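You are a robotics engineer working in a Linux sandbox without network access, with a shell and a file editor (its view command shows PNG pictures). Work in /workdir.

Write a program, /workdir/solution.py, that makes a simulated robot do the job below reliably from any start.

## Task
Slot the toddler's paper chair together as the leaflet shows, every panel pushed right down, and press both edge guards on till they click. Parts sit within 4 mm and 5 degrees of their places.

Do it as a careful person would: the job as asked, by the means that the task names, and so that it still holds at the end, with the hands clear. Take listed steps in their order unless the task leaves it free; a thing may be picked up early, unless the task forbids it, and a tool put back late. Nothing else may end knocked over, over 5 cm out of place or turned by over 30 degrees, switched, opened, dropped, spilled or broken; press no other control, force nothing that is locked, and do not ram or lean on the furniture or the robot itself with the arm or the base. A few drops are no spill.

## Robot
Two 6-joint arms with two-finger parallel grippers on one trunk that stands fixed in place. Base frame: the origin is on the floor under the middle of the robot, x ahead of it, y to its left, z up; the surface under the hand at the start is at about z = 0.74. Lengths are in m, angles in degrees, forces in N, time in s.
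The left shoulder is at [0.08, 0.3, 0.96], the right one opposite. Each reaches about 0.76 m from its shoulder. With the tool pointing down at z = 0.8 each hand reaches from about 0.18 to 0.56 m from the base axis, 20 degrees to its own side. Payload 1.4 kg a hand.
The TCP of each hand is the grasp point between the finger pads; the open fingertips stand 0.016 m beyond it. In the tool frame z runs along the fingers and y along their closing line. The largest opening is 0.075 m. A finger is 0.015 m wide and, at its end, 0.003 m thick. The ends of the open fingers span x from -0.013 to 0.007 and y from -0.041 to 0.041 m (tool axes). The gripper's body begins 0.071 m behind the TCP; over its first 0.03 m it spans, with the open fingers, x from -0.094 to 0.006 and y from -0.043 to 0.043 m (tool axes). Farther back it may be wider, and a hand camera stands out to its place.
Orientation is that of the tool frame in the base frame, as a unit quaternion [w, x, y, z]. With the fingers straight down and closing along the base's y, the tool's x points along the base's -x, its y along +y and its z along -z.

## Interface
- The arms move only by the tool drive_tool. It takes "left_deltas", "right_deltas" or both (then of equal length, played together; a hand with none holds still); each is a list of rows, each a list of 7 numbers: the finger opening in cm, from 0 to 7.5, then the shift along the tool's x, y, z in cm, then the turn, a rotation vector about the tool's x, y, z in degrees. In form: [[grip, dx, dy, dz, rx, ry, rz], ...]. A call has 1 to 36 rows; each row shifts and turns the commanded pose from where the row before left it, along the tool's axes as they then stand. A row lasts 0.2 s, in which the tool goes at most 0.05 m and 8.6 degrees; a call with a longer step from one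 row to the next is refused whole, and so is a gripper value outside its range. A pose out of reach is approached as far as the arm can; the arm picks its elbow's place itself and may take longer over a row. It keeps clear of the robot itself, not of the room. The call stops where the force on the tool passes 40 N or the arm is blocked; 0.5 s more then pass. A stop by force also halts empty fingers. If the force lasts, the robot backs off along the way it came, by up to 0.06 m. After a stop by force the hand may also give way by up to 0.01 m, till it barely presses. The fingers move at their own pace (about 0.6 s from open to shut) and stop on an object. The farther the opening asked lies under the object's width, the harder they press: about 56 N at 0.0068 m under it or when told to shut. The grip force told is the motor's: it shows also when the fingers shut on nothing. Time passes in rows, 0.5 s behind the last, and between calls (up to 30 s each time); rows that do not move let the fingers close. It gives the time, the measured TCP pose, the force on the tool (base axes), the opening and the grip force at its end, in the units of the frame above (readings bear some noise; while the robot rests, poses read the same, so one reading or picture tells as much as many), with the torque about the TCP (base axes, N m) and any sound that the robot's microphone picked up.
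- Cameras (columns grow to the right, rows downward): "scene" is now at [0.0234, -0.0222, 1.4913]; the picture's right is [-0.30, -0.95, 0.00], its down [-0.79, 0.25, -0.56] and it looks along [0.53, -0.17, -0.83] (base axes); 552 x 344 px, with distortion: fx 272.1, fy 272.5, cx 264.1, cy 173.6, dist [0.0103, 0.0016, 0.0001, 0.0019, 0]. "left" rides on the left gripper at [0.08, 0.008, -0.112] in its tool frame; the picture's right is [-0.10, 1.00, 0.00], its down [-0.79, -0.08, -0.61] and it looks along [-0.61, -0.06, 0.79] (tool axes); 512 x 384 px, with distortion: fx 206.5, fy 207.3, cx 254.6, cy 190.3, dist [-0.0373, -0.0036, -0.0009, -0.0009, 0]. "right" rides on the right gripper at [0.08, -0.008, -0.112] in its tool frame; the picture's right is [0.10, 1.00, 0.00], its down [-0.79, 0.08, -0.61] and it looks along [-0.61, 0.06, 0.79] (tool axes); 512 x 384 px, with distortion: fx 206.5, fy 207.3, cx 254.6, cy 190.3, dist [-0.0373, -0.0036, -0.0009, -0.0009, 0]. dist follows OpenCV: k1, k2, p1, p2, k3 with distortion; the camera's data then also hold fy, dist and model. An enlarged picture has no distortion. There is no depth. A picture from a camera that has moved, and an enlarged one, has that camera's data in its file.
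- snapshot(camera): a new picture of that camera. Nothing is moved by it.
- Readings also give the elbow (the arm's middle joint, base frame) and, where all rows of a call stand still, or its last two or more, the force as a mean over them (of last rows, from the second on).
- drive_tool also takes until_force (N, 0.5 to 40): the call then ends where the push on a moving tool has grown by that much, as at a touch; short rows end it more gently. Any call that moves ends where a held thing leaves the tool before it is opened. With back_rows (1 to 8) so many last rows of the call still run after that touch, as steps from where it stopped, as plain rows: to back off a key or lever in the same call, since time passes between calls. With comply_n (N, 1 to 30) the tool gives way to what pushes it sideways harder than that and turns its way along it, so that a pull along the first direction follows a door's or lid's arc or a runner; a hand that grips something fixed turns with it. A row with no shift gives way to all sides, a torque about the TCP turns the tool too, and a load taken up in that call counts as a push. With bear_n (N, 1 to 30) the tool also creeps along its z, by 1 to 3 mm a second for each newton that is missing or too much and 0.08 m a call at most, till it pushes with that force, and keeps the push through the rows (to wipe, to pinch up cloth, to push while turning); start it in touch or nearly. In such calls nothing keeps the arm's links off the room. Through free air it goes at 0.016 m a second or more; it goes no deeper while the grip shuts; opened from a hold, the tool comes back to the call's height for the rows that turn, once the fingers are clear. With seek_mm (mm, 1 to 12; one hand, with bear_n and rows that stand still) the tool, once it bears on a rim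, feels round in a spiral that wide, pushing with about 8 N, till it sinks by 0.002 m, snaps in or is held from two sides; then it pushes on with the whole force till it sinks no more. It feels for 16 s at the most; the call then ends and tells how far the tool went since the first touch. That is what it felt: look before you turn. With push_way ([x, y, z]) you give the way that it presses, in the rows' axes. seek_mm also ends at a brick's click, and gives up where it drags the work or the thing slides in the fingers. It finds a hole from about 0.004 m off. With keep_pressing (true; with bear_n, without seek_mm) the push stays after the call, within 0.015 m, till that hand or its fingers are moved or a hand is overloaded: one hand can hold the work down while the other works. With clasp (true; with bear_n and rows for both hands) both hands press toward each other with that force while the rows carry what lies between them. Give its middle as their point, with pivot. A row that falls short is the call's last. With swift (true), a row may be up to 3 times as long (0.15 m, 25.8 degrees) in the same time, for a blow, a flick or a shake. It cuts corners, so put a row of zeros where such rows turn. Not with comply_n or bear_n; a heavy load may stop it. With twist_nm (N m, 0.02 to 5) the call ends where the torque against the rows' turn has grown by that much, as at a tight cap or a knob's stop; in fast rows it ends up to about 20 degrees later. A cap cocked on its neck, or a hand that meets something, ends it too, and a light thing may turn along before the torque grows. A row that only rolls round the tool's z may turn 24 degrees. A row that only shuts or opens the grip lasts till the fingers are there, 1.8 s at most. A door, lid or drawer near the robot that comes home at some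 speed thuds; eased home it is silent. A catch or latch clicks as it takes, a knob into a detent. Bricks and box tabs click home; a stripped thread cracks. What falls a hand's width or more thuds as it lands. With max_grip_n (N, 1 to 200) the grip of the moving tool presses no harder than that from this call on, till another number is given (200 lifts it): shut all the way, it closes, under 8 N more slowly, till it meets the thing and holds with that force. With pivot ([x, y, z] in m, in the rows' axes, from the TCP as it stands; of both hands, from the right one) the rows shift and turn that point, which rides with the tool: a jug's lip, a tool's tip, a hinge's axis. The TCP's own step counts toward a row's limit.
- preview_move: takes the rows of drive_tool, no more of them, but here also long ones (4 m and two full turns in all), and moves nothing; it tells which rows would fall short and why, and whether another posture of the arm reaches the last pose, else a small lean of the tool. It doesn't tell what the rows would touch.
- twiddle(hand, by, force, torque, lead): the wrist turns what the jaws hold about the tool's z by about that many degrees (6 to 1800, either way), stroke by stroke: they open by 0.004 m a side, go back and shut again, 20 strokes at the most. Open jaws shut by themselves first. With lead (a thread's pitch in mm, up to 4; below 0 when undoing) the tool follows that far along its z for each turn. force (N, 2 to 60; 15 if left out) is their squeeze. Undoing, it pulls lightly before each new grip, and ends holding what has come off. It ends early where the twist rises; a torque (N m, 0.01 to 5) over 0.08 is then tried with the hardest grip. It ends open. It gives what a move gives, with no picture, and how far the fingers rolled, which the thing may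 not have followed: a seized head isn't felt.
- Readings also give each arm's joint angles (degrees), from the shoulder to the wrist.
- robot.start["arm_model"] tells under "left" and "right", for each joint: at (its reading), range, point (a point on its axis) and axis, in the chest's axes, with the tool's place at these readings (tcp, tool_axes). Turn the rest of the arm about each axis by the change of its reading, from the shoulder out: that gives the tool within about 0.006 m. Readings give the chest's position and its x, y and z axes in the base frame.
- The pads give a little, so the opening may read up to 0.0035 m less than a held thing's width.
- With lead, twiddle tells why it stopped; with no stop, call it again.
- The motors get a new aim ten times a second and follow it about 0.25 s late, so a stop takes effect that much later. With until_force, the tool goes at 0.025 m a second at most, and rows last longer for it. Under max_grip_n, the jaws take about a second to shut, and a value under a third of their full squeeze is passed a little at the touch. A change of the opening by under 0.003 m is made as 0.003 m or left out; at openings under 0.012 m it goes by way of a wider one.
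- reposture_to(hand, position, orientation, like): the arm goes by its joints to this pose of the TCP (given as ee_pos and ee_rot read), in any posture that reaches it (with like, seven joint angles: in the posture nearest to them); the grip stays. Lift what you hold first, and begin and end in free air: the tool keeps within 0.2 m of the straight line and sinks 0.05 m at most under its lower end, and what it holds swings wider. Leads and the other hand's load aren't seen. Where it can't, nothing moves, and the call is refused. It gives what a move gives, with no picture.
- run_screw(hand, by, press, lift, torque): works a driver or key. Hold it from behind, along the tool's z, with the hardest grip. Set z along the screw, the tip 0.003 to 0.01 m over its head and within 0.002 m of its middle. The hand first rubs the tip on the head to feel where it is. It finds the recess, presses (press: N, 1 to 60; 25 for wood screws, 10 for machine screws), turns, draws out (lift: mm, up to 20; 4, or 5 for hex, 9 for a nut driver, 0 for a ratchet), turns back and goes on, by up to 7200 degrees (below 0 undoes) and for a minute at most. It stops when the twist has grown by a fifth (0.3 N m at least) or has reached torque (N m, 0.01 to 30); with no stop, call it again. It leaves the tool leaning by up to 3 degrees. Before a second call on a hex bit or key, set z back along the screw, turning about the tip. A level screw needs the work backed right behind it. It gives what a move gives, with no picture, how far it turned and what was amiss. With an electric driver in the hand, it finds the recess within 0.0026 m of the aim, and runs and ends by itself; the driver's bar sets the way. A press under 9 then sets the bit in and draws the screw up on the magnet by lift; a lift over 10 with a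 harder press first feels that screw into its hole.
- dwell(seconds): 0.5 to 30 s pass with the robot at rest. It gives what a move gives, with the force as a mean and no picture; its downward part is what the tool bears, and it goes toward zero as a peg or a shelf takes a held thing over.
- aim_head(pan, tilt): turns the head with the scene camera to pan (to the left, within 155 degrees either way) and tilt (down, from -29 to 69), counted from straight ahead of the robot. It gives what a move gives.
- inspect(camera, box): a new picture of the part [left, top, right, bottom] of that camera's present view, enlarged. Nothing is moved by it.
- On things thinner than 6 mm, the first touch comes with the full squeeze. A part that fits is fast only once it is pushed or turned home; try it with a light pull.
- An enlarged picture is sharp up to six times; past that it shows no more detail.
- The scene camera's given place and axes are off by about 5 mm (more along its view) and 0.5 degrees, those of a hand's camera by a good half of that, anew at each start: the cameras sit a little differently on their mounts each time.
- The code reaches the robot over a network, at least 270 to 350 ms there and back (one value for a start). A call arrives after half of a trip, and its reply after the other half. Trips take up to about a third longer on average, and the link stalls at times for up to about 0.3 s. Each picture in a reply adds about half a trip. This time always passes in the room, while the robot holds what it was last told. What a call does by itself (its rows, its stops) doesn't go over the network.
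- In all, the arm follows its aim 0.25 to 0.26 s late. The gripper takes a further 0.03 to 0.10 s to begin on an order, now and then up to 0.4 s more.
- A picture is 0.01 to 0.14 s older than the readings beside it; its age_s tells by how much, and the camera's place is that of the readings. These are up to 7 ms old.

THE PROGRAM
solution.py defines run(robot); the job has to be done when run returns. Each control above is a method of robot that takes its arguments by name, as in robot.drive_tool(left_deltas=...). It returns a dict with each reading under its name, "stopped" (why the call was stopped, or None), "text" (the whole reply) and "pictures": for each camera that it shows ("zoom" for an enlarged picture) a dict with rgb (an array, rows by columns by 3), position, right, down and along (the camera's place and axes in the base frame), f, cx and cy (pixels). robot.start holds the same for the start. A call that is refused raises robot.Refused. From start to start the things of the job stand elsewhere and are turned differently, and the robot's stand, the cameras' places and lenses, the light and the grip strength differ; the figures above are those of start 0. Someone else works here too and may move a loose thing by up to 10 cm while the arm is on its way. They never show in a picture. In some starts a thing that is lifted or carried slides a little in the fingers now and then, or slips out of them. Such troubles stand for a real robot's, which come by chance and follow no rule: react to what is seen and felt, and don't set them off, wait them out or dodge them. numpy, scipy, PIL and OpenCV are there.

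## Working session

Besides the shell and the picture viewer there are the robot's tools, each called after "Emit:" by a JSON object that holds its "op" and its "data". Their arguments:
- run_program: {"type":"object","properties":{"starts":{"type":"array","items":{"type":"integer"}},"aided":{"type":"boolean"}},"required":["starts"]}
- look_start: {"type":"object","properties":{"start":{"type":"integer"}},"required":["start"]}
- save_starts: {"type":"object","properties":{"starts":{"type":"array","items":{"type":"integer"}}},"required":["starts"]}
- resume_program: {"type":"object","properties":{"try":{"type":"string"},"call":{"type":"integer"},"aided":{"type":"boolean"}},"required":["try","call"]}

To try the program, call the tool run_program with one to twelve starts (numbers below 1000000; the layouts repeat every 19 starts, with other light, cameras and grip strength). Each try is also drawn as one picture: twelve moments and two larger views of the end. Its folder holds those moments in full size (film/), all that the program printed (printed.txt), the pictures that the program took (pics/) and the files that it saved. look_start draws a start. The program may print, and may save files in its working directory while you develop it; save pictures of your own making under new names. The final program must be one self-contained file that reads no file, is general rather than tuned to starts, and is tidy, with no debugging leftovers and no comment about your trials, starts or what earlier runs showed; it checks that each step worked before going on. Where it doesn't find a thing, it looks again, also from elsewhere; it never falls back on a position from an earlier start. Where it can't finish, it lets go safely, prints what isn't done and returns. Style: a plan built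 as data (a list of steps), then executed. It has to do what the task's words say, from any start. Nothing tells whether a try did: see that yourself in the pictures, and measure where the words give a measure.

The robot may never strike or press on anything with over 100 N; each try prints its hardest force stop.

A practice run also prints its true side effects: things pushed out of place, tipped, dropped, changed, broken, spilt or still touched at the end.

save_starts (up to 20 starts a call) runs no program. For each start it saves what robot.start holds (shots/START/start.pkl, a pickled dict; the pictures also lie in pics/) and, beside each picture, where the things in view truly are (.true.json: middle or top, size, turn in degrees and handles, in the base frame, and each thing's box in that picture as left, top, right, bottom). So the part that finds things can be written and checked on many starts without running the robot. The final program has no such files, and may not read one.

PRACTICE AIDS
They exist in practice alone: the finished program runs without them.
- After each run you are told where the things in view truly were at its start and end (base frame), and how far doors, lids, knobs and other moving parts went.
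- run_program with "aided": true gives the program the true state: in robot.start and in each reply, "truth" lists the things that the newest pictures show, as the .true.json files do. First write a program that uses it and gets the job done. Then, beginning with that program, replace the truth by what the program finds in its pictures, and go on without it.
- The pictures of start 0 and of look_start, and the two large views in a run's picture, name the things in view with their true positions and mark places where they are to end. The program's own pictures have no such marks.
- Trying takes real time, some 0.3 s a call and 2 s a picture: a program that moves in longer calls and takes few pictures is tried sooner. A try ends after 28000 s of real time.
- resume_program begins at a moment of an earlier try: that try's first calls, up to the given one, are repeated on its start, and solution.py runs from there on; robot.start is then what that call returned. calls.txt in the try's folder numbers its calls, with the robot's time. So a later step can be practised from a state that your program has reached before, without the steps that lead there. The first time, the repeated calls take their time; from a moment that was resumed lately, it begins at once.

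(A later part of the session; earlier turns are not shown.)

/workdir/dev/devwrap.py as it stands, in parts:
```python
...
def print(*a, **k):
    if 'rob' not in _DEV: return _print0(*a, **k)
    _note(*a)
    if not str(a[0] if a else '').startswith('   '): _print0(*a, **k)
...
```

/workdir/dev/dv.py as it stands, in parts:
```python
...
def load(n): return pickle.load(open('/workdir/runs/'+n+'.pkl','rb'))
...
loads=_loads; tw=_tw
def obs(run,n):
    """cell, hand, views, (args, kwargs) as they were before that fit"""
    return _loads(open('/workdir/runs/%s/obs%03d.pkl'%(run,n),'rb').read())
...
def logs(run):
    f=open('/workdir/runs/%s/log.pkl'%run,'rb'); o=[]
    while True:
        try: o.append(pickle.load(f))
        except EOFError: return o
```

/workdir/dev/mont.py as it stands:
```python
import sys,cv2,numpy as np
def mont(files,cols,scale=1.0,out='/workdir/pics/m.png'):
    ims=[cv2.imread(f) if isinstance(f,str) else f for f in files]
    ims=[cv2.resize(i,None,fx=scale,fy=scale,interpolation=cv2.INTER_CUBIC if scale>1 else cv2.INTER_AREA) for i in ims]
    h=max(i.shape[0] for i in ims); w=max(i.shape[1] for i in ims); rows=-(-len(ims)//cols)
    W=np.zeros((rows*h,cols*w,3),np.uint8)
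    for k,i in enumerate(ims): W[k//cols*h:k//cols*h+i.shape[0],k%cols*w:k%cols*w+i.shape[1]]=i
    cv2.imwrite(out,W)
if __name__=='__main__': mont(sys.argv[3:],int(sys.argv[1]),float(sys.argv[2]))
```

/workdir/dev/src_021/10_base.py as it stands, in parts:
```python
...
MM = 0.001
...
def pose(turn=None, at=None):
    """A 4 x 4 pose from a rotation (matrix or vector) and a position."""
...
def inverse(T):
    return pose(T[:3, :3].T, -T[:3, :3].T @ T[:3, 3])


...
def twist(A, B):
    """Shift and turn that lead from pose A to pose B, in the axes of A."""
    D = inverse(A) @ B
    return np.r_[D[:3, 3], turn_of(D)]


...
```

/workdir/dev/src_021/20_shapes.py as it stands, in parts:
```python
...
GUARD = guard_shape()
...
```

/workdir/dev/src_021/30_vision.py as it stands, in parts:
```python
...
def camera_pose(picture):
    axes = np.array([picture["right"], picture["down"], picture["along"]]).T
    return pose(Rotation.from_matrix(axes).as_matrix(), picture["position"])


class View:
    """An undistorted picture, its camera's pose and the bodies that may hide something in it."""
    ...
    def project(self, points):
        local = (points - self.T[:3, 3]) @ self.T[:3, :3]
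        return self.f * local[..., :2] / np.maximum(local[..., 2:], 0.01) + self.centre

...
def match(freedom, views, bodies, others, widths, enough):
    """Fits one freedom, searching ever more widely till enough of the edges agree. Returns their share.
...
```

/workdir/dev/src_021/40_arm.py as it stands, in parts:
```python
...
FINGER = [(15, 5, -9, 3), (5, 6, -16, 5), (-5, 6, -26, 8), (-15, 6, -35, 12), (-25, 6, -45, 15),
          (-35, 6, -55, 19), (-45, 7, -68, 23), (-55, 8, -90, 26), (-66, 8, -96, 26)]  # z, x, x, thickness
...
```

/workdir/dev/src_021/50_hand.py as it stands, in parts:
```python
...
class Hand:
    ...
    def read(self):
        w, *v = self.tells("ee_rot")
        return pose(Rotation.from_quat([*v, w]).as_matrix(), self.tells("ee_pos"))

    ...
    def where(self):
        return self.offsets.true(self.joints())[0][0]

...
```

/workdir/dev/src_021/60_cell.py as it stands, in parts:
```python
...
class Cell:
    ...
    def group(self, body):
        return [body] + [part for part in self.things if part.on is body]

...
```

View /workdir/pics/m.png

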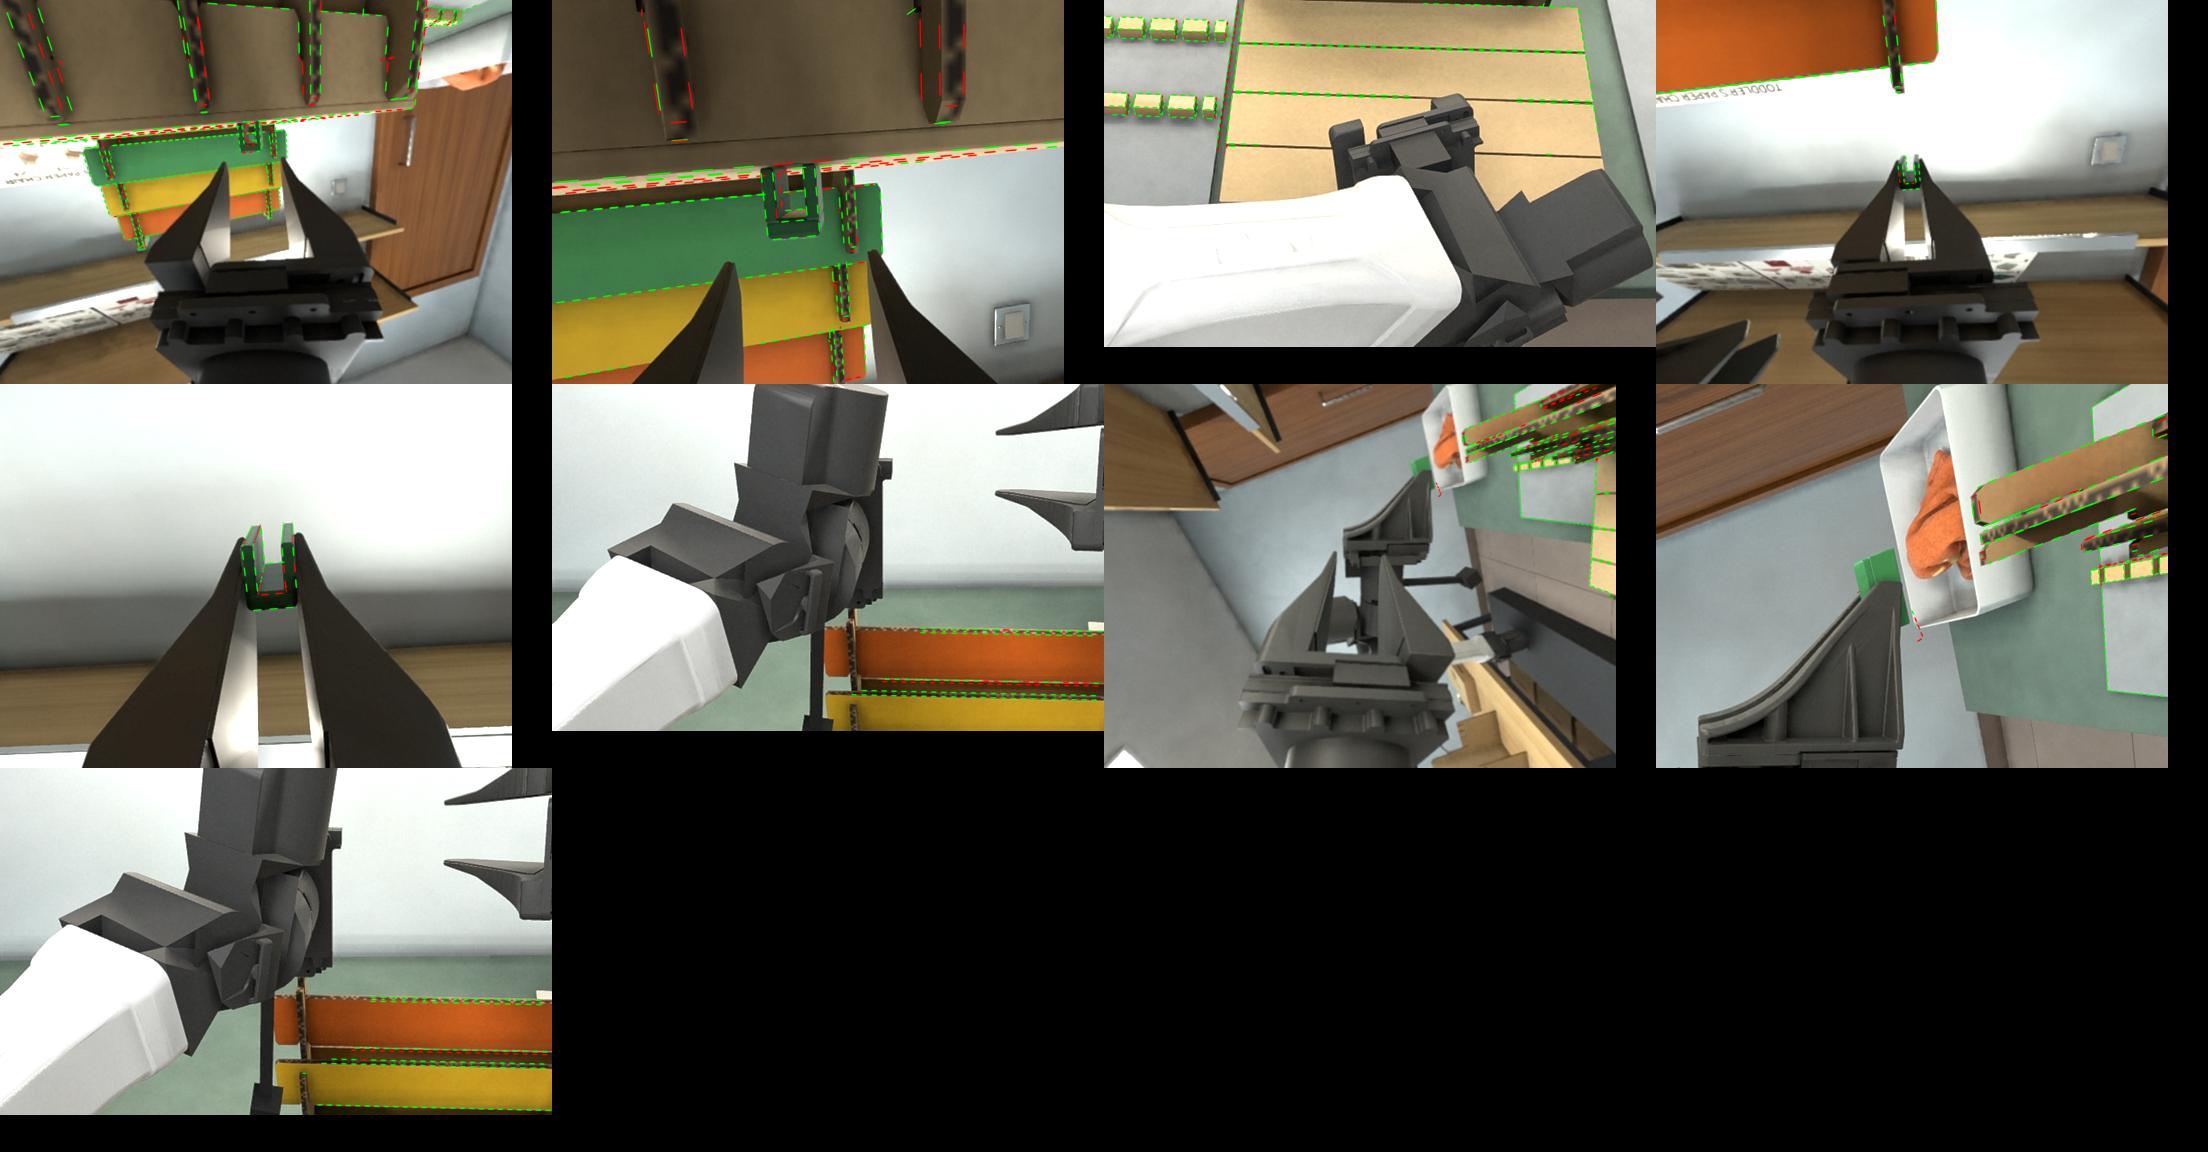

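```bash
cd /workdir/dev; sed -n 1,200p dv.py | grep -n "def " ; python3 - <<'E'
from dv import *
L={n:(name,k,r) for n,name,k,r,cmd in logs('021_start115')}
for n in range(752,794):
    name,k,r=L[n]
    s=sorted([t for t in r.get('truth',[]) if 'guard' in t['name']],key=lambda t:-t['centre'][1])[:1]
    f=[t for t in r.get('truth',[]) if 'frame' in t['name']]
    if name=='drive_tool' or n in (756,761,775,778,790,793): print(n,name[:5],[x[0]+str(len(y)) for x,y in k.items() if 'deltas' in x],r.get('left_ee_pos'),r.get('left_opening'),[(t['centre'],t['yaw'],t['tilt']) for t in f+s])
for n in (761,775,778,790):
    o=obs('021_start115',n); cell,hand=o[:2]
    g=[b for b in cell.things if b.shape is GUARD and b.on is not cell.frame][0]
    print(n,'frame',cell.frame.T[:3,3].round(4),'guard',g.T[:3,3].round(4),g.T[2,:3].round(2),'tool',cell.left.where()[:3,3].round(4), 'read',cell.left.read()[:3,3].round(4))
E
```

```text
6:def load(n): return pickle.load(open('/workdir/runs/'+n+'.pkl','rb'))
7:def camT(p): return pose(Rotation.from_matrix(np.array([p['right'],p['down'],p['along']]).T).as_matrix(),p['position'])
8:def draw(view,bodies,others=(),s=2,gain=1.3,reach=3):
18:def tpose(t,dyaw=0,z=None):
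25:def obs(run,n):
28:def refit(run,n):
35:def logs(run):
753 drive ['l19'] [0.3482, -0.0463, 0.9493] 0.0374 [([0.472, -0.075, 0.912], -93.0, 0), ([0.36, -0.039, 0.909], 108.0, 0)]
756 inspe [] None None [([0.472, -0.075, 0.912], -93.0, 0), ([0.36, -0.039, 0.909], 108.0, 0)]
757 drive ['l1'] [0.3476, -0.047, 0.9406] 0.0374 [([0.472, -0.075, 0.912], -93.0, 0), ([0.36, -0.039, 0.909], 108.0, 0)]
758 drive ['l1'] [0.3464, -0.0472, 0.9364] 0.0374 [([0.472, -0.075, 0.912], -93.0, 0), ([0.36, -0.039, 0.909], 108.0, 0)]
761 inspe [] None None [([0.472, -0.075, 0.912], -93.0, 0), ([0.36, -0.039, 0.909], 108.0, 0)]
762 drive ['l1'] [0.3475, -0.0482, 0.9374] 0.0374 [([0.472, -0.075, 0.912], -93.0, 0), ([0.36, -0.039, 0.909], 108.0, 0)]
763 drive ['l1'] [0.3461, -0.0487, 0.9381] 0.0374 [([0.472, -0.075, 0.912], -93.0, 0), ([0.36, -0.039, 0.909], 108.0, 0)]
764 drive ['l2'] [0.3473, -0.0494, 0.9147] 0.0374 [([0.472, -0.075, 0.912], -93.0, 0), ([0.36, -0.039, 0.909], 108.0, 0)]
765 drive ['l1'] [0.3469, -0.0499, 0.9132] 0.0374 [([0.472, -0.075, 0.912], -93.0, 0), ([0.36, -0.039, 0.908], 108.0, 0)]
766 drive ['l1'] [0.3487, -0.0492, 0.9128] 0.0374 [([0.472, -0.075, 0.912], -93.0, 0), ([0.36, -0.039, 0.908], 108.0, 0)]
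767 drive ['l1'] [0.3473, -0.0492, 0.9125] 0.0374 [([0.472, -0.075, 0.912], -93.0, 0), ([0.36, -0.039, 0.908], 108.0, 0)]
768 drive ['l1'] [0.3469, -0.0502, 0.9126] 0.0374 [([0.472, -0.075, 0.912], -93.0, 0), ([0.36, -0.039, 0.908], 108.0, 0)]
769 drive ['l1'] [0.3474, -0.0498, 0.9126] 0.0121 [([0.472, -0.075, 0.912], -93.0, 0), ([0.361, -0.043, 0.908], 104.0, 0)]
770 drive ['l3'] [0.3466, -0.0493, 0.9525] 0.0121 [([0.472, -0.075, 0.912], -93.0, 0), ([0.36, -0.043, 0.947], 104.0, 0)]
771 drive ['r26'] [0.3474, -0.0486, 0.9524] 0.0121 [([0.472, -0.075, 0.912], -93.0, 0), ([0.36, -0.043, 0.947], 104.0, 0)]
772 drive ['l9'] [0.5862, 0.0415, 1.1444] 0.0121 [([0.472, -0.075, 0.912], -93.0, 0), ([0.597, 0.041, 1.136], 87.0, 1)]
775 inspe [] None None [([0.472, -0.075, 0.912], -93.0, 0), ([0.597, 0.041, 1.136], 87.0, 1)]
778 inspe [] None None [([0.472, -0.075, 0.912], -93.0, 0), ([0.597, 0.041, 1.136], 87.0, 1)]
779 drive ['l4'] [0.5835, 0.0423, 1.2025] 0.0121 [([0.472, -0.075, 0.912], -93.0, 0), ([0.594, 0.043, 1.193], 87.0, 1)]
780 drive ['r26'] [0.583, 0.0433, 1.2032] 0.0121 [([0.472, -0.075, 0.912], -93.0, 0), ([0.593, 0.043, 1.194], 87.0, 1)]
781 drive ['l20'] [0.2024, 0.6044, 1.0162] 0.0121 [([0.472, -0.075, 0.912], -93.0, 0), ([0.203, 0.6, 1.002], 153.0, 56)]
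786 drive ['r26'] [0.2023, 0.6041, 1.0161] 0.0121 [([0.472, -0.075, 0.912], -93.0, 0), ([0.203, 0.599, 1.002], 153.0, 56)]
787 drive ['l19'] [0.5923, 0.0391, 1.1326] 0.0121 [([0.472, -0.075, 0.912], -93.0, 0), ([0.602, 0.04, 1.121], 85.0, 10)]
790 inspe [] None None [([0.472, -0.075, 0.912], -93.0, 0), ([0.602, 0.04, 1.121], 85.0, 10)]
793 inspe [] None None [([0.472, -0.075, 0.912], -93.0, 0), ([0.602, 0.04, 1.121], 85.0, 10)]
761 frame [ 0.469 -0.065  0.739] guard [ 0.358 -0.031  0.907] [0.01 0.   1.  ] tool [ 0.348 -0.033  0.937] read [ 0.346 -0.047  0.936]
775 frame [ 0.469 -0.065  0.738] guard [0.595 0.052 1.135] [ 0. -0.  1.] tool [0.586 0.053 1.141] read [0.586 0.042 1.144]
778 frame [ 0.47  -0.065  0.739] guard [0.582 0.053 1.132] [-0.18 -0.    0.98] tool [0.584 0.051 1.134] read [0.586 0.042 1.144]
790 frame [ 0.469 -0.064  0.739] guard [0.592 0.05  1.128] [0. 0. 1.] tool [0.594 0.049 1.129] read [0.592 0.039 1.133]
```

```bash
cd /workdir/runs; for r in 021_start99 021_start103; do echo == $r; awk '/#### 14/,0' $r/notes.txt | cut -c1-150 | grep -v 'guesses\|fits\|checked\|found\|  guard' | awk '!/^obs/ || /hold [-0-9]/' | sed 's/| fr.*//' | head -75; done | cut -c1-140 | grep -v 'measured 0.[89]\|measured 1'
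```

```text
== 021_start99
   #### 14 guard
   move left 0.036 [ 0.    0.98 -0.17] [-0.115 -0.09   0.169] -140 [0. 0. 1.]
obs 557 l hand 4.1 2.5 2.8 0.2 0.3 1.8 | hold 0.1 0.6 -2.9 -0.1 1.5 0.1 | all 0.84/205 0.89/229 part 0.71/94 1.00/4 
obs 561 l hand -0.5 -0.1 1.7 -0.2 -0.1 -0.1 | hold -0.2 0.2 -0.5 0.0 0.0 -0.0 | all 0.85/199 0.92/228 part 0.64/94 0.40/5 
   move right 0.013 [ 0.87  0.   -0.5 ] [ 0.132 -0.12   0.341] 0 [ 0. -0.  1.]
   watch left [ 17. 264. 141.] [ 23.  30.  42.  40.  51. -66.] 6.7 20
obs 590 r hand 5.3 -0.0 1.0 0.1 0.6 -0.3 | hold -0.2 -0.1 0.7 0.1 0.4 0.0 | all 0.63/185 0.83/197 part 0.57/47 0.00/0 
obs 601 r hand 0.8 1.4 0.2 0.0 0.0 -0.0 | hold -0.1 -0.2 0.1 -0.1 0.1 -0.0 | all 0.81/215 0.79/185 part 0.53/47 0.00/0 
   lowered 18 [-0.5  0.6 19.1 -0.1  0.1 -0.1]
   lowered 15 [ 0.3 -0.7 15.3  0.   0.  -0.1]
   lowered 1 [ 0.5  1.3  2.8 -0.  -0.4  0.2]
   press on [ 0.5  1.5  1.6 -0.  -0.3  0.2] [3.0, 1.0, 0.4] 
   press 27 [ 0.5  0.8  0.9  0.1 -0.6  0.1] [0.9, 0.5, 0.1] 
   press on [ 0.   0.8  0.9  0.1 -0.6  0.1] [0.9, 0.5, 0.1] 
   press on [ 0.6  0.5  0.7 -0.   0.4  0.1] [0.2, -0.1, 1.2] 
call 627 drive_tool ['heard: snap', 'stops so far: 1', 'stopped in row 10 (right hand): the arm was blocked; the commanded pose is now the m
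   press 33 [ 7.3  3.5 -2.4 -0.  -0.5  0.7] [-3.2, -0.8, 3.8] snap
== checkpoint 14 call 630 clock 893.8 03:18:52
   #### 15 guard
   move left 0.013 [ 0.34 -0.   -0.94] [-0.115 -0.03   0.169] 0 [ 0. -0.  1.]
obs 651 l hand -6.1 0.7 -0.1 0.9 0.0 0.1 | hold 1.3 -2.0 1.5 -0.2 0.4 0.2 | all 0.75/355 0.53/51 part 0.77/52 0.00/0 
obs 656 l hand -1.8 0.6 0.1 0.1 0.5 0.4 | hold 0.4 1.4 -0.5 0.1 -0.1 -0.1 | all 0.83/321 0.57/53 part 0.82/51 0.00/0 
   move left 0.013 [-0.87  0.   -0.5 ] [0.132 0.12  0.341] 180 [-0.  0.  1.]
   watch right [  -5. -355.   28.] [  4.  26.  68.  15.  17. -60.] 3.6 20
obs 688 l hand -1.6 1.7 -1.0 0.4 0.4 0.1 | hold 0.4 1.4 -0.1 0.2 -1.3 -0.0 | all 0.86/133 0.82/137 part 0.68/50 0.00/0 
obs 697 l hand 1.4 -2.0 -3.1 0.1 0.0 0.1 | hold -0.1 -1.2 0.6 0.0 0.2 0.0 | all 0.86/215 0.84/161 part 0.68/53 0.00/0 
obs 708 l hand 0.1 -0.5 -0.7 0.0 -0.1 0.0 | hold -0.3 -0.7 0.3 -0.1 0.2 0.0 | all 0.81/212 0.84/160 part 0.69/48 0.00/0 
   lowered 18 [-0.5  1.4 14.8 -0.3 -0.5 -0. ]
   lowered 15 [-1.  -0.1 13.5  0.1 -0.   0.3]
   lowered 1 [0.2 0.6 2.7 0.2 0.1 0. ]
   press on [-0.4  0.4  2.7  0.2 -0.  -0. ] [1.4, -2.1, 0.9] 
   press 27 [-0.8 -0.2  1.2  0.2 -0.2 -0. ] [-0.5, -0.3, -0.2] 
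   press on [-0.6 -0.3  1.4  0.2 -0.2 -0. ] [-0.5, -0.3, -0.2] 
   press on [-0.4  0.2  1.7  0.1  0.  -0.2] [0.6, 0.7, -0.8] 
call 731 drive_tool ['heard: snap', 'stops so far: 1']
   press 33 [-0.2  0.   0.3  0.1 -0.3 -0.6] [-0.9, -0.9, 0.1] snap
== checkpoint 15 call 733 clock 1059.3 03:28:48
   #### 16 whole chair
== checkpoint 16 call 748 clock 1070.6 03:29:23
done
TRUE in place 12 worst 1.3 ; off: []
== 021_start103
   #### 14 guard
   move left 0.013 [ 0.34 -0.   -0.94] [-0.115 -0.09   0.169] -120 [-0.  0.  1.]
obs 542 l hand 0.2 -1.9 -0.5 0.8 -0.4 0.1 | hold -0.9 -1.4 -1.0 0.1 0.7 -0.1 | all 0.85/469 0.82/276 part 0.83/46 0.94/33 
obs 546 l hand 1.4 0.7 0.8 -0.1 0.0 0.2 | hold 0.1 0.2 0.1 -0.0 0.0 0.0 | all 0.83/398 0.79/246 part 0.85/46 0.97/33 
   move right 0.013 [ 0.87  0.   -0.5 ] [ 0.131 -0.12   0.341] 0 [ 0. -0.  1.]
   watch left [ 17. 264. 141.] [ 15.  22.  54.  43.  35. -85.] 6.7 20
obs 578 r hand -3.2 -0.4 -4.9 -0.8 0.9 -0.9 | hold 1.4 -0.7 -0.1 -0.9 -2.9 0.1 | all 0.57/162 0.72/166 part 0.64/47 0.00/0 
obs 589 r hand 2.8 -1.1 -3.9 0.8 1.0 0.3 | hold 1.1 1.2 2.9 -0.5 0.8 0.2 | all 0.69/199 0.71/177 part 0.75/52 0.00/0 
   measured 0.76 ['0.88/17', '0.65/17', '0.00/0']
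obs 600 r hand -0.8 -0.6 1.0 0.1 -0.2 -0.5 | hold 1.5 -0.5 1.9 0.7 1.0 0.7 | all 0.63/154 0.71/177 part 0.79/53 0.00/0 
obs 609 r hand 1.1 0.2 -1.1 0.4 0.4 0.4 | hold 1.6 -1.2 4.0 -0.8 -0.7 -0.1 | all 0.74/194 0.71/176 part 0.75/52 0.00/0 
   lowered 18 [ 0.5 -0.  17.8 -0.2 -0.2  0. ]
   lowered 1 [ 1.3  0.1  4.8  0.1 -0.3 -0.3]
   press on [ 1.4  0.4  5.3  0.1 -0.2 -0.4] [0.3, 1.1, 0.9] 
call 623 drive_tool ['heard: snap']
   press 27 [ 0.   0.5 -0.4 -0.2  0.5 -0.3] [1.2, 1.6, 0.9] snap
== checkpoint 14 call 625 clock 930.2 03:21:35
   #### 15 guard
   move left 0.013 [ 0.34 -0.   -0.94] [-0.115 -0.09   0.169] 20 [ 0. -0.  1.]
obs 646 l hand -4.8 3.0 2.0 0.4 1.2 0.1 | hold -0.5 -2.4 -0.6 -0.0 0.2 -0.2 | all 0.83/258 0.96/51 part 0.84/45 0.00/0 
obs 651 l hand -1.2 1.0 -0.3 -0.0 0.2 0.2 | hold 0.4 -0.3 0.2 -0.1 -0.2 0.0 | all 0.78/245 0.98/61 part 0.51/45 0.00/0 
   move left 0.013 [-0.77  0.   -0.64] [0.131 0.12  0.341] -180 [-0.  0.  1.]
   watch right [  -7. -301.   46.] [ 19.  26.  66.  10.  34. -38.] 4.2 20
obs 677 l hand 2.4 -0.4 -2.7 0.1 0.4 -0.7 | hold 1.4 -2.2 -1.0 -0.2 0.1 0.0 | all 0.70/195 0.78/186 part 0.73/56 0.89/28 
obs 688 l hand -1.9 0.4 3.8 0.1 0.3 0.8 | hold -1.2 1.3 1.7 0.0 -0.7 -0.1 | all 0.70/241 0.77/207 part 0.82/60 0.77/13 
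   lowered 18 [-1.1 -0.9 17.4 -0.1 -0.1  0.2]
   lowered 15 [ 1.  -0.1 13.4 -0.2 -0.3  0. ]
   lowered 1 [-1.   0.1  2.  -0.   0.2  0.1]
   press on [-0.7 -0.1  1.1 -0.1  0.2 -0.1] [0.9, -0.7, 0.8] 
call 703 drive_tool ['heard: snap']
   press 27 [ 0.7 -0.7 -0.   0.1 -0.3 -0.1] [-0.7, 1.3, -1.7] snap
== checkpoint 15 call 705 clock 1079.9 03:29:21
   #### 16 whole chair
== checkpoint 16 call 720 clock 1090.6 03:30:01
done
TRUE in place 12 worst 1.7 ; off: []
```

```bash
cd /workdir/runs; for r in 021_start115 021_start123 021_start99 021_start103; do echo == $r; awk '/#### 14/{exit} {print}' $r/notes.txt | grep -v '^obs\|guesses\|found\|lowered\|measured 0.[789]\|measured 1\|watch\|  grip\|checkpoint\|seated 0.[789]\|seated 1\|drawn\|over notch\|####\|  channel \[' | cut -c1-170; done
```

```text
== 021_start115
   frame 3.1 [-165.  -30.    0.    0.    0.   20.]
   dragged [ 8.  1.  0. -0. -0. -2.]
   frame 8.6 [-15.   0.  -0.   0.   0.   0.]
   dragged [ 7.  3.  0.  0. -0.  1.]
   frame 8.3 [  0. -15.   0.   0.  -0.   4.]
   dragged [-1.  3.  0.  0. -0. -0.]
   frame 7.2 [60. -0.  0.  0. -0. -4.]
   dragged [-4. -1.  0.  0. -0. -1.]
   frame 9.9 False
   seated 0.69 [ 0.  -0.1  0.2 -0.  -0.1 -0.1]
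call 372 drive_tool ['stopped in row 4 (right hand): the held thing left the tool; the commanded pose is now the measured one']
channel: the channel slipped out of the right hand
   edge grip 10.5
   meeting left 0 -30 [ 0.42 -0.06  0.97] first [-90.   0.  12.] [ 0.42  0.   -0.91] 6 3.2 second [ 0. -4.  0.] [ 0.    1.   -0.09] True 35
   meeting left 0 -30 [ 0.42 -0.06  0.97] first [-90.   0.  12.] [ 0.42  0.   -0.91] 6 3.2 second [ 0. -4.  0.] [ 0.    1.   -0.09] True 35
   edge grip 12.0
   meeting left 0 -60 [0.42 0.06 0.97] first [-90.   0.  12.] [ 0.42  0.   -0.91] 6 3.2 second [ 0. -4.  0.] [ 0.    1.   -0.09] True 35
   meeting left 0 -60 [0.42 0.06 0.97] first [-90.   1.  11.] [ 0.43 -0.   -0.9 ] 6 3.2 second [ 0. -4.  0.] [ 0.    1.   -0.09] True 35
   edge grip 12.0
   meeting left 0 -60 [0.42 0.06 0.97] first [-90.   0.  12.] [ 0.42  0.   -0.91] 6 3.2 second [ 0. -4.  0.] [ 0.    1.   -0.09] True 35
   meeting left 0 -60 [0.42 0.06 0.97] first [-90.   0.  13.] [ 0.43  0.   -0.9 ] 6 3.2 second [ 0. -4.  0.] [ 0.    1.   -0.09] True 36
   measured 0.65 ['0.62/40', '0.65/65', '0.67/57']
== 021_start123
   frame 3.0 [-150.    0.    0.   -0.   -0.    4.]
   dragged [ -4. -11.   0.  -0.  -0.  -2.]
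   frame 8.1 False
   frame 7.3 [ 30. -15.   0.   0.   0.  -4.]
   dragged [-2. -0.  0. -0.  0.  0.]
   frame 9.3 False
   seated 0.59 [-0.1 -0.  -0.2  0.  -0.2 -0. ]
   seated 0.63 [ 0.   0.1 -0.2 -0.1 -0.  -0. ]
channel: the right hand met something on its way to the channel
   edge grip 10.8
   meeting left 0 -45 [0.42 0.   1.  ] first [-90.   0.  12.] [ 0.42  0.   -0.91] 6 3.2 second [ 0. -4.  0.] [ 0.    1.   -0.09] True 35
   meeting left 0 -45 [0.42 0.   1.  ] first [-90.   1.  13.] [ 0.43  0.   -0.91] 6 3.2 second [ 0. -4.  0.] [ 0.    1.   -0.09] True 36
   measured 0.65 ['0.32/19', '0.55/33', '0.78/74']
   measured 0.66 ['0.64/39', '0.57/49', '0.73/78']
   edge grip 12.0
   meeting left 0 -60 [0.42 0.06 0.97] first [-90.   0.  12.] [ 0.42  0.   -0.91] 6 3.2 second [ 0. -4.  0.] [ 0.    1.   -0.09] True 35
   meeting left 0 -60 [0.42 0.06 0.97] first [-91.   0.  13.] [ 0.42  0.   -0.91] 6 3.2 second [ 0. -4.  0.] [ 0.    1.   -0.09] True 36
   edge grip 12.0
   meeting left 0 -15 [0.42 0.12 1.  ] first [-90.   0.  12.] [ 0.42  0.   -0.91] 6 3.2 second [ 0. -4.  0.] [ 0.    1.   -0.09] True 35
   meeting left 0 -15 [0.42 0.12 1.  ] first [-90.  -1.  14.] [ 0.43  0.   -0.9 ] 6 3.2 second [ 0. -4.  0.] [ 0.    1.   -0.09] True 37
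red slat: the right arm finds no clear way
   measured 0.64 ['0.44/16', '0.56/16', '0.71/59']
== 021_start99
   frame 7.7 [ 0.  0.  0.  0. -0. 16.]
   dragged [ 2. -1.  0. -0. -0. -1.]
   frame 10.0 False
   frame 10.0 False
   seated 0.69 [-0.  -0.1 -0.8  0.1  0.1  0. ]
   edge grip 11.0
   meeting left 0 -45 [0.38 0.   1.  ] first [-60.   0.  12.] [ 0.42  0.   -0.91] 6 2.5 second [30. -4.  0.] [ 0.    1.   -0.09] True 35
   meeting left 0 -30 [0.38 0.   1.  ] first [-60.   1.  11.] [ 0.43 -0.   -0.9 ] 6 2.5 second [30. -4.  0.] [ 0.    1.   -0.09] True 35
   edge grip 12.0
   meeting left 0 -30 [ 0.38 -0.06  1.  ] first [-60.   0.  12.] [ 0.5   0.   -0.87] 6 2.7 second [15. -4.  0.] [ 0.    1.   -0.09] True 32
   meeting left 0 -30 [ 0.38 -0.06  1.  ] first [-59.   1.  11.] [ 0.51 -0.01 -0.86] 6 2.7 second [30. -4.  0.] [ 0.    1.   -0.09] True 40
   edge grip 12.0
   meeting left 0 -30 [ 0.38 -0.06  1.  ] first [-45.   0.  12.] [ 0.57  0.   -0.82] 6 2.5 second [30. -4.  0.] [ 0.    1.   -0.09] True 38
   meeting left 0 -30 [ 0.38 -0.06  1.  ] first [-45.   0.  11.] [ 0.58 -0.   -0.82] 6 2.5 second [30. -4.  0.] [ 0.    1.   -0.09] True 38
== 021_start103
   frame 10.0 False
   frame 8.7 [ 0.  0.  0. -0.  0. -4.]
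   dragged [2. 1. 0. 0. 0. 1.]
   frame 10.0 False
   seated 0.63 [ 0.   0.1  0.1 -0.   0.1 -0. ]
   seated 0.61 [ 0.   0.2 -0.6 -0.1  0.1  0. ]
   edge grip 11.1
   meeting left 0 -60 [0.38 0.06 1.  ] first [-45.   0.  12.] [ 0.5   0.   -0.87] 6 2.3 second [30. -4.  0.] [ 0.    1.   -0.09] True 32
   meeting left 0 -15 [0.38 0.06 1.  ] first [-45.  -0.  12.] [ 0.5   0.   -0.86] 6 2.3 second [30. -4.  0.] [ 0.    1.   -0.09] True 31
   edge grip 12.0
   meeting left 0 -60 [0.38 0.06 1.  ] first [-45.   0.  12.] [ 0.5   0.   -0.87] 6 2.3 second [30. -4.  0.] [ 0.    1.   -0.09] True 32
   meeting left 0 -60 [0.38 0.06 1.  ] first [-44.  -1.  12.] [ 0.5   0.   -0.86] 6 2.3 second [30. -4.  0.] [ 0.    1.   -0.09] True 31
   edge grip 12.0
   meeting left 0 -30 [0.34 0.06 1.  ] first [-90.   0.  12.] [ 0.42  0.   -0.91] 6 3.2 second [ 0. -4.  0.] [ 0.    1.   -0.09] True 35
   meeting left 0 -30 [0.34 0.06 1.  ] first [-89.  -1.  12.] [ 0.43  0.   -0.9 ] 6 3.2 second [ 0. -4.  0.] [ 0.    1.   -0.09] True 35
```

```bash
cd /workdir/runs; python3 - <<'E'
import glob,re
for d in sorted(glob.glob('02[01]_start*')+glob.glob('019_start*')):
    prev={'l':False,'r':False}; out={'l':[],'r':[]}; step=''
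    for l in open(d+'/notes.txt'):
        if '####' in l: step=l.split()[-1][0]
        m=re.match(r'obs (\d+) (\w) hand .*\| hold ([^|]*)\|',l)
        if m:
            h=m.group(2); v=m.group(3).split()
            if v and not prev[h]: out[h].append(step+v[1])
            prev[h]=bool(v)
    print(d); [print('  ',h,' '.join(out[h])) for h in out]
E
```

```text
019_start30
   l b-0.3 b0.1 b-0.9 r-1.2 r-0.7 r-1.4 r-1.5 c-2.0 s-1.1 s-2.6 s-1.7 s-1.9 s-1.0 g-0.5 g-1.1 g-1.4
   r b0.2 r-0.2 c1.7 c0.8 c1.2 c1.4 c0.3 s4.0 g1.0
019_start31
   l b-3.1 b-1.1 b-2.8 r-2.7 r-3.4 r-2.0 r-2.5 s-2.5 s-2.3 s-2.5 s-1.5 g-4.9 g-4.5 g-3.7
   r b2.3 r4.7 c0.5 c1.3 c2.0 c3.2 g-0.5
019_start36
   l b0.4 b1.0 r0.8 r0.5 r0.4 r0.6 c-0.3 s-0.1 s0.9 s1.0 s2.2
   r r3.7 c3.6 c4.3 c0.0 c0.0 c3.9
019_start37
   l b-2.4 b-1.9 b-3.1 r-2.1 r-2.6 r-2.9 r-2.8 c-2.0 s-0.7 s-0.7 s-3.0 s-2.5 s-0.8 g-2.6 g0.4 g-2.1
   r b3.1 c3.0 c2.3 c2.8 c2.8 c1.5 s3.3 g3.9
020_start29
   l b-1.0 b-2.7 b-0.2 r-0.6 r-0.0 r-0.2 s0.2 s0.5 s-0.1 g0.8
   r b0.1 c1.0 c0.9 c0.3 c1.0 c0.6 g0.4
020_start34
   l b1.8 b0.7 r0.9 r1.1 r1.6 r0.0 s0.7 s1.9 s0.9 s1.7 g2.1
   r r0.3 c-0.4 c-0.6 c-0.2 c0.1 g-0.2
020_start47
   l b-0.2 b-1.4 r-0.4 r-0.5 r0.5 s0.0 s-0.4 s-0.4
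   r c-0.6 c-0.6 c-0.5 c0.6
020_start73
   l b1.1 b1.3 r-0.3 r-0.3 r-0.4 s0.1 s0.9 s-0.4 s-0.9 g-0.1 g-0.2 g0.0
   r c-2.0 c-1.9 c-0.7 c-1.2 c0.6 g-2.2
021_start103
   l b-0.2 b-0.7 r-0.9 r-0.4 r-0.5 s-0.1 s-1.2 s-1.2 g-1.4 g-2.4 g-2.2
   r c-1.3 c-0.1 c-0.6 c0.7 g-0.7
021_start115
   l b1.4 b0.3 r0.3 r2.6 r0.3 s0.5 s0.7 s0.5 g0.3 g-0.2 g-1.4
   r c-0.9 c-1.3 c-0.9 c0.4 g-0.0
021_start123
   l b-0.4 b-1.2 r-0.1 r-0.4 r-0.9 s0.9 s0.1 s-0.6 g-0.0 g-0.2
   r c5.3 c6.6 c5.2 c6.5 g5.8 g5.1
021_start99
   l b0.1 b0.2 r0.3 r0.1 r-0.1 s1.0 s1.1 s0.4 g0.6 g-2.0 g1.4
   r c1.1 c-0.3 c-0.6 c1.0 g-0.1
```

```bash
cd /workdir/dev; ls ../shots | tr '\n' ' '; ls ../runs/021_start123/pics | head -8; python3 - <<'E'
import cv2,numpy as np,glob
ims=[]
for r in ['021_start123','021_start115','019_start31','020_start73']:
    for s in ('left','right'):
        f=sorted(glob.glob('/workdir/runs/%s/pics/*_%s.png'%(r,s)))[0]; print(f)
        im=cv2.imread(f)[110:384,130:390]; ims.append(cv2.resize(im,None,fx=1.8,fy=1.8,interpolation=cv2.INTER_CUBIC))
cv2.imwrite('/workdir/pics/m.png',np.vstack([np.hstack(ims[:4]),np.hstack(ims[4:])]))
E
```

```text
0 1 10 11 12 13 14 15 16 17 18 2 3 4 5 6 7 8 9 000_left.json
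000_left.png
000_right.json
000_right.png
000_scene.json
000_scene.png
003_scene.json
003_scene.png
/workdir/runs/021_start123/pics/000_left.png
/workdir/runs/021_start123/pics/000_right.png
/workdir/runs/021_start115/pics/000_left.png
/workdir/runs/021_start115/pics/000_right.png
/workdir/runs/019_start31/pics/000_left.png
/workdir/runs/019_start31/pics/000_right.png
/workdir/runs/020_start73/pics/000_left.png
/workdir/runs/020_start73/pics/000_right.png
```

View /workdir/pics/m.png

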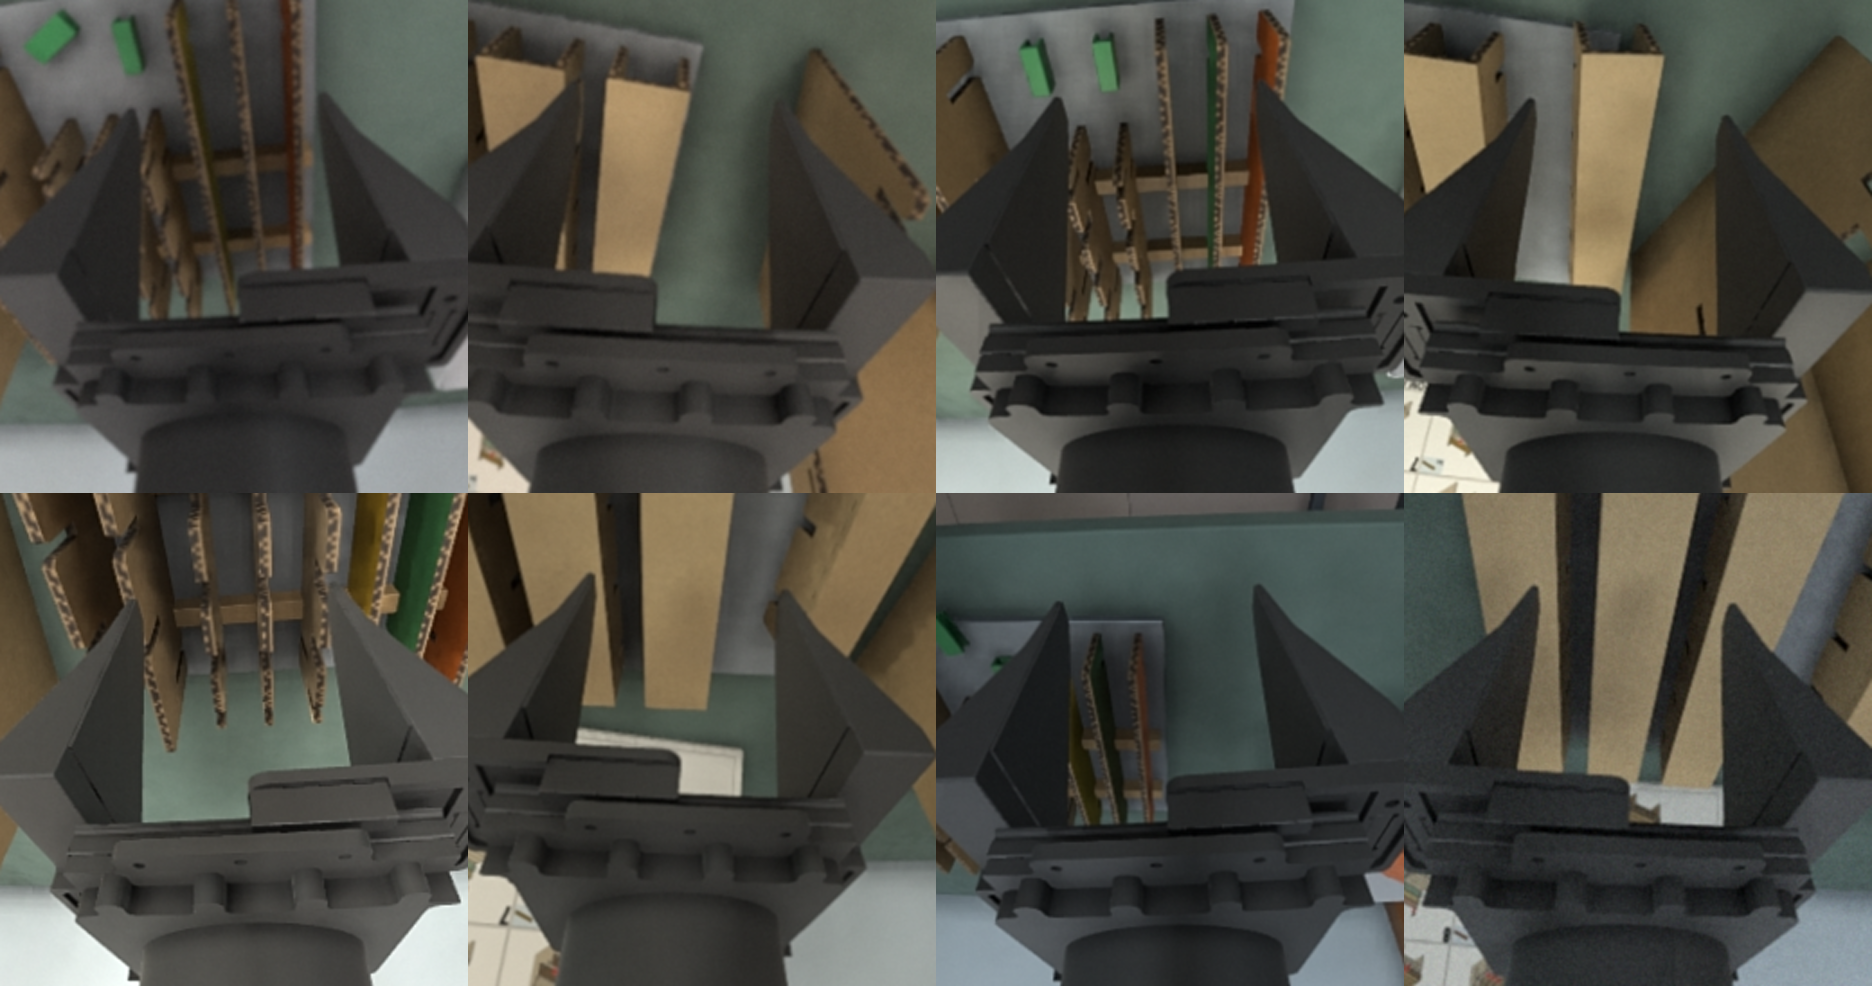

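```bash
cd /workdir/dev; cat dv.py | head -34; cat ../runs/021_start123/pics/000_right.json; ls -d ../runs/*_start* | wc -l; python3 - <<'E'
from dv import *
import pickle
s=pickle.load(open('/workdir/shots/0/start.pkl','rb')); print(s['pictures']['left'].keys()); 
for side in ('left','right'):
    w,*v=s[side+'_ee_rot']; T=pose(Rotation.from_quat([*v,w]).as_matrix(),s[side+'_ee_pos']); print((inverse(T)@camera_pose(s['pictures'][side])).round(4))
s=pickle.load(open('/workdir/shots/5/start.pkl','rb'))
for side in ('left','right'):
    w,*v=s[side+'_ee_rot']; T=pose(Rotation.from_quat([*v,w]).as_matrix(),s[side+'_ee_pos']); print((inverse(T)@camera_pose(s['pictures'][side])).round(4), s['pictures'][side]['f'])
E
```

```text
import glob,pickle,sys,time,json,os
import numpy as np,cv2
np.set_printoptions(precision=3,suppress=True,linewidth=170)
for f in sorted(glob.glob('/workdir/dev/src/[1-9]*.py')): exec(compile(open(f).read(),f,'exec'))
from mont import mont
def load(n): return pickle.load(open('/workdir/runs/'+n+'.pkl','rb'))
def camT(p): return pose(Rotation.from_matrix(np.array([p['right'],p['down'],p['along']]).T).as_matrix(),p['position'])
def draw(view,bodies,others=(),s=2,gain=1.3,reach=3):
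    im=cv2.resize(np.clip(view.rgb[...,::-1]*gain,0,255).astype('u1'),None,fx=s,fy=s,interpolation=cv2.INTER_CUBIC)
    for b in bodies:
        i=seen_edges(view,b,[*bodies,*others])
        if not len(i): continue
        _,_,off,w=edge_offsets(view,b,i,reach)
        A=view.project(apply(b.T,(b.shape.middle-.6*b.shape.half)[i])); B=view.project(apply(b.T,(b.shape.middle+.6*b.shape.half)[i]))
        for a,c,o,k in zip(A,B,off,w):
            cv2.line(im,tuple((((a+.5)*s-.5)*16).astype(int).tolist()),tuple((((c+.5)*s-.5)*16).astype(int).tolist()),(0,255,0) if abs(o)<1.1 and k>.25 else (0,0,255),1,cv2.LINE_AA,4)
    return im
def tpose(t,dyaw=0,z=None):
    c=list(t['centre']); c[2]=c[2] if z is None else z
    return pose([0,0,(t['yaw']+dyaw)*DEG],c)

exec(compile(open('/workdir/dev/devwrap.py').read(),'devwrap','exec'))
Cell.observe=_observe0
loads=_loads; tw=_tw
def obs(run,n):
    """cell, hand, views, (args, kwargs) as they were before that fit"""
    return _loads(open('/workdir/runs/%s/obs%03d.pkl'%(run,n),'rb').read())
def refit(run,n):
    cell,hand,views,(a,k)=obs(run,n); it=iter(views); cell.hand_view=cell.head_view=lambda *a,**k:next(it)
    T0=hand.where()
    try: cell.observe(hand,*a,**k)
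    except Trouble as t: print(t)
    print(run,n,tw(twist(T0,hand.where())),[np.round(agreement([v],[b for b in cell.things if b.on is not hand],cell.things),2) for v in views])
    return cell,hand,views
{"position": [0.3191, -0.3087, 0.995], "right": [-0.0977, 0.9952, -0.0006], "down": [0.787, 0.0776, 0.6119], "along": [0.6091, 0.0593, -0.7909], "f": 206.5, "cx": 254.6, "cy": 190.3, "fy": 207.3, "dist": [-0.0373, -0.0036, -0.0009, -0.0009, 0], "model": "radial", "age_s": 0.116}64
dict_keys(['position', 'right', 'down', 'along', 'f', 'cx', 'cy', 'fy', 'dist', 'model', 'age_s', 'rgb'])
[[-0.095 -0.786 -0.61   0.08 ]
 [ 0.996 -0.074 -0.06   0.007]
 [ 0.002 -0.613  0.79  -0.112]
 [ 0.     0.     0.     1.   ]]
[[ 0.098 -0.787 -0.609  0.08 ]
 [ 0.995  0.078  0.06  -0.007]
 [ 0.    -0.612  0.791 -0.112]
 [ 0.     0.     0.     1.   ]]
[[-0.098 -0.787 -0.61   0.08 ]
 [ 0.995 -0.077 -0.06   0.008]
 [-0.    -0.612  0.79  -0.112]
 [ 0.     0.     0.     1.   ]] 206.5
[[ 0.096 -0.786 -0.611  0.081]
 [ 0.995  0.077  0.058 -0.009]
 [ 0.002 -0.614  0.789 -0.112]
 [ 0.     0.     0.     1.   ]] 206.5
```

```bash
cd /workdir/dev; cat > t80.py <<'E'
from dv import *
run='021_start123'; out={'left':[],'right':[]}
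for f in sorted(glob.glob('/workdir/runs/%s/obs*.pkl'%run))[:60]:
    cell,hand,views,_=loads(open(f,'rb').read())
    out[hand.side].append(twist(hand.camera.T,inverse(hand.where())@views[0].T)*[1e3,1e3,1e3,57,57,57])
for s in out: print(s,np.mean(out[s],0),np.std(out[s],0))
E
python3 t80.py
cat > t81.py <<'E'
from dv import *
NOM={}
def start_views():
    V=[]
    for d in sorted(glob.glob('/workdir/runs/0[12]*_start*'))+sorted(glob.glob('/workdir/shots/*')):
        for side in ('left','right'):
            try:
                if 'shots' in d:
                    s=pickle.load(open(d+'/start.pkl','rb')); p=s['pictures'][side]
                    w,*v=s[side+'_ee_rot']; T=pose(Rotation.from_quat([*v,w]).as_matrix(),s[side+'_ee_pos']); V.append((d.split('/')[-1],side,View(p,inverse(T)@camera_pose(p))))
                else:
                    c=loads(open(sorted(glob.glob(d+'/obs*.pkl'))[0],'rb').read())[0]; V.append((d.split('/')[-1],side,getattr(c,side).camera))
            except Exception as e: pass
    return V
if __name__=='__main__':
    V=start_views(); print(len(V))
    v=[v for n,s,v in V if n=='020_start73' and s=='left'][0]
    im=cv2.resize(np.clip(v.rgb[140:290,130:400,::-1]*1.8,0,255).astype('u1'),None,fx=6,fy=6,interpolation=cv2.INTER_CUBIC)
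    for s in (-1,1):
        for z,f,b,t in FINGER:
            for p,c in (((f,s*37.5,z),(0,255,0)),((b,s*37.5,z),(0,0,255)),((f,s*(37.5+t),z),(255,0,0))):
                q=(v.project(np.array(p)*MM)-[130,140]+.5)*6; cv2.circle(im,tuple(q.astype(int).tolist()),3,c,-1)
    cv2.imwrite('/workdir/pics/m.png',im)
E
python3 t81.py
```

```text
left [-0.078  0.412  0.09  -0.038  0.031 -0.005] [0.343 0.378 0.331 0.058 0.07  0.066]
right [-0.545 -0.296 -0.004 -0.002 -0.052 -0.04 ] [0.651 0.339 0.324 0.068 0.081 0.053]
118
```

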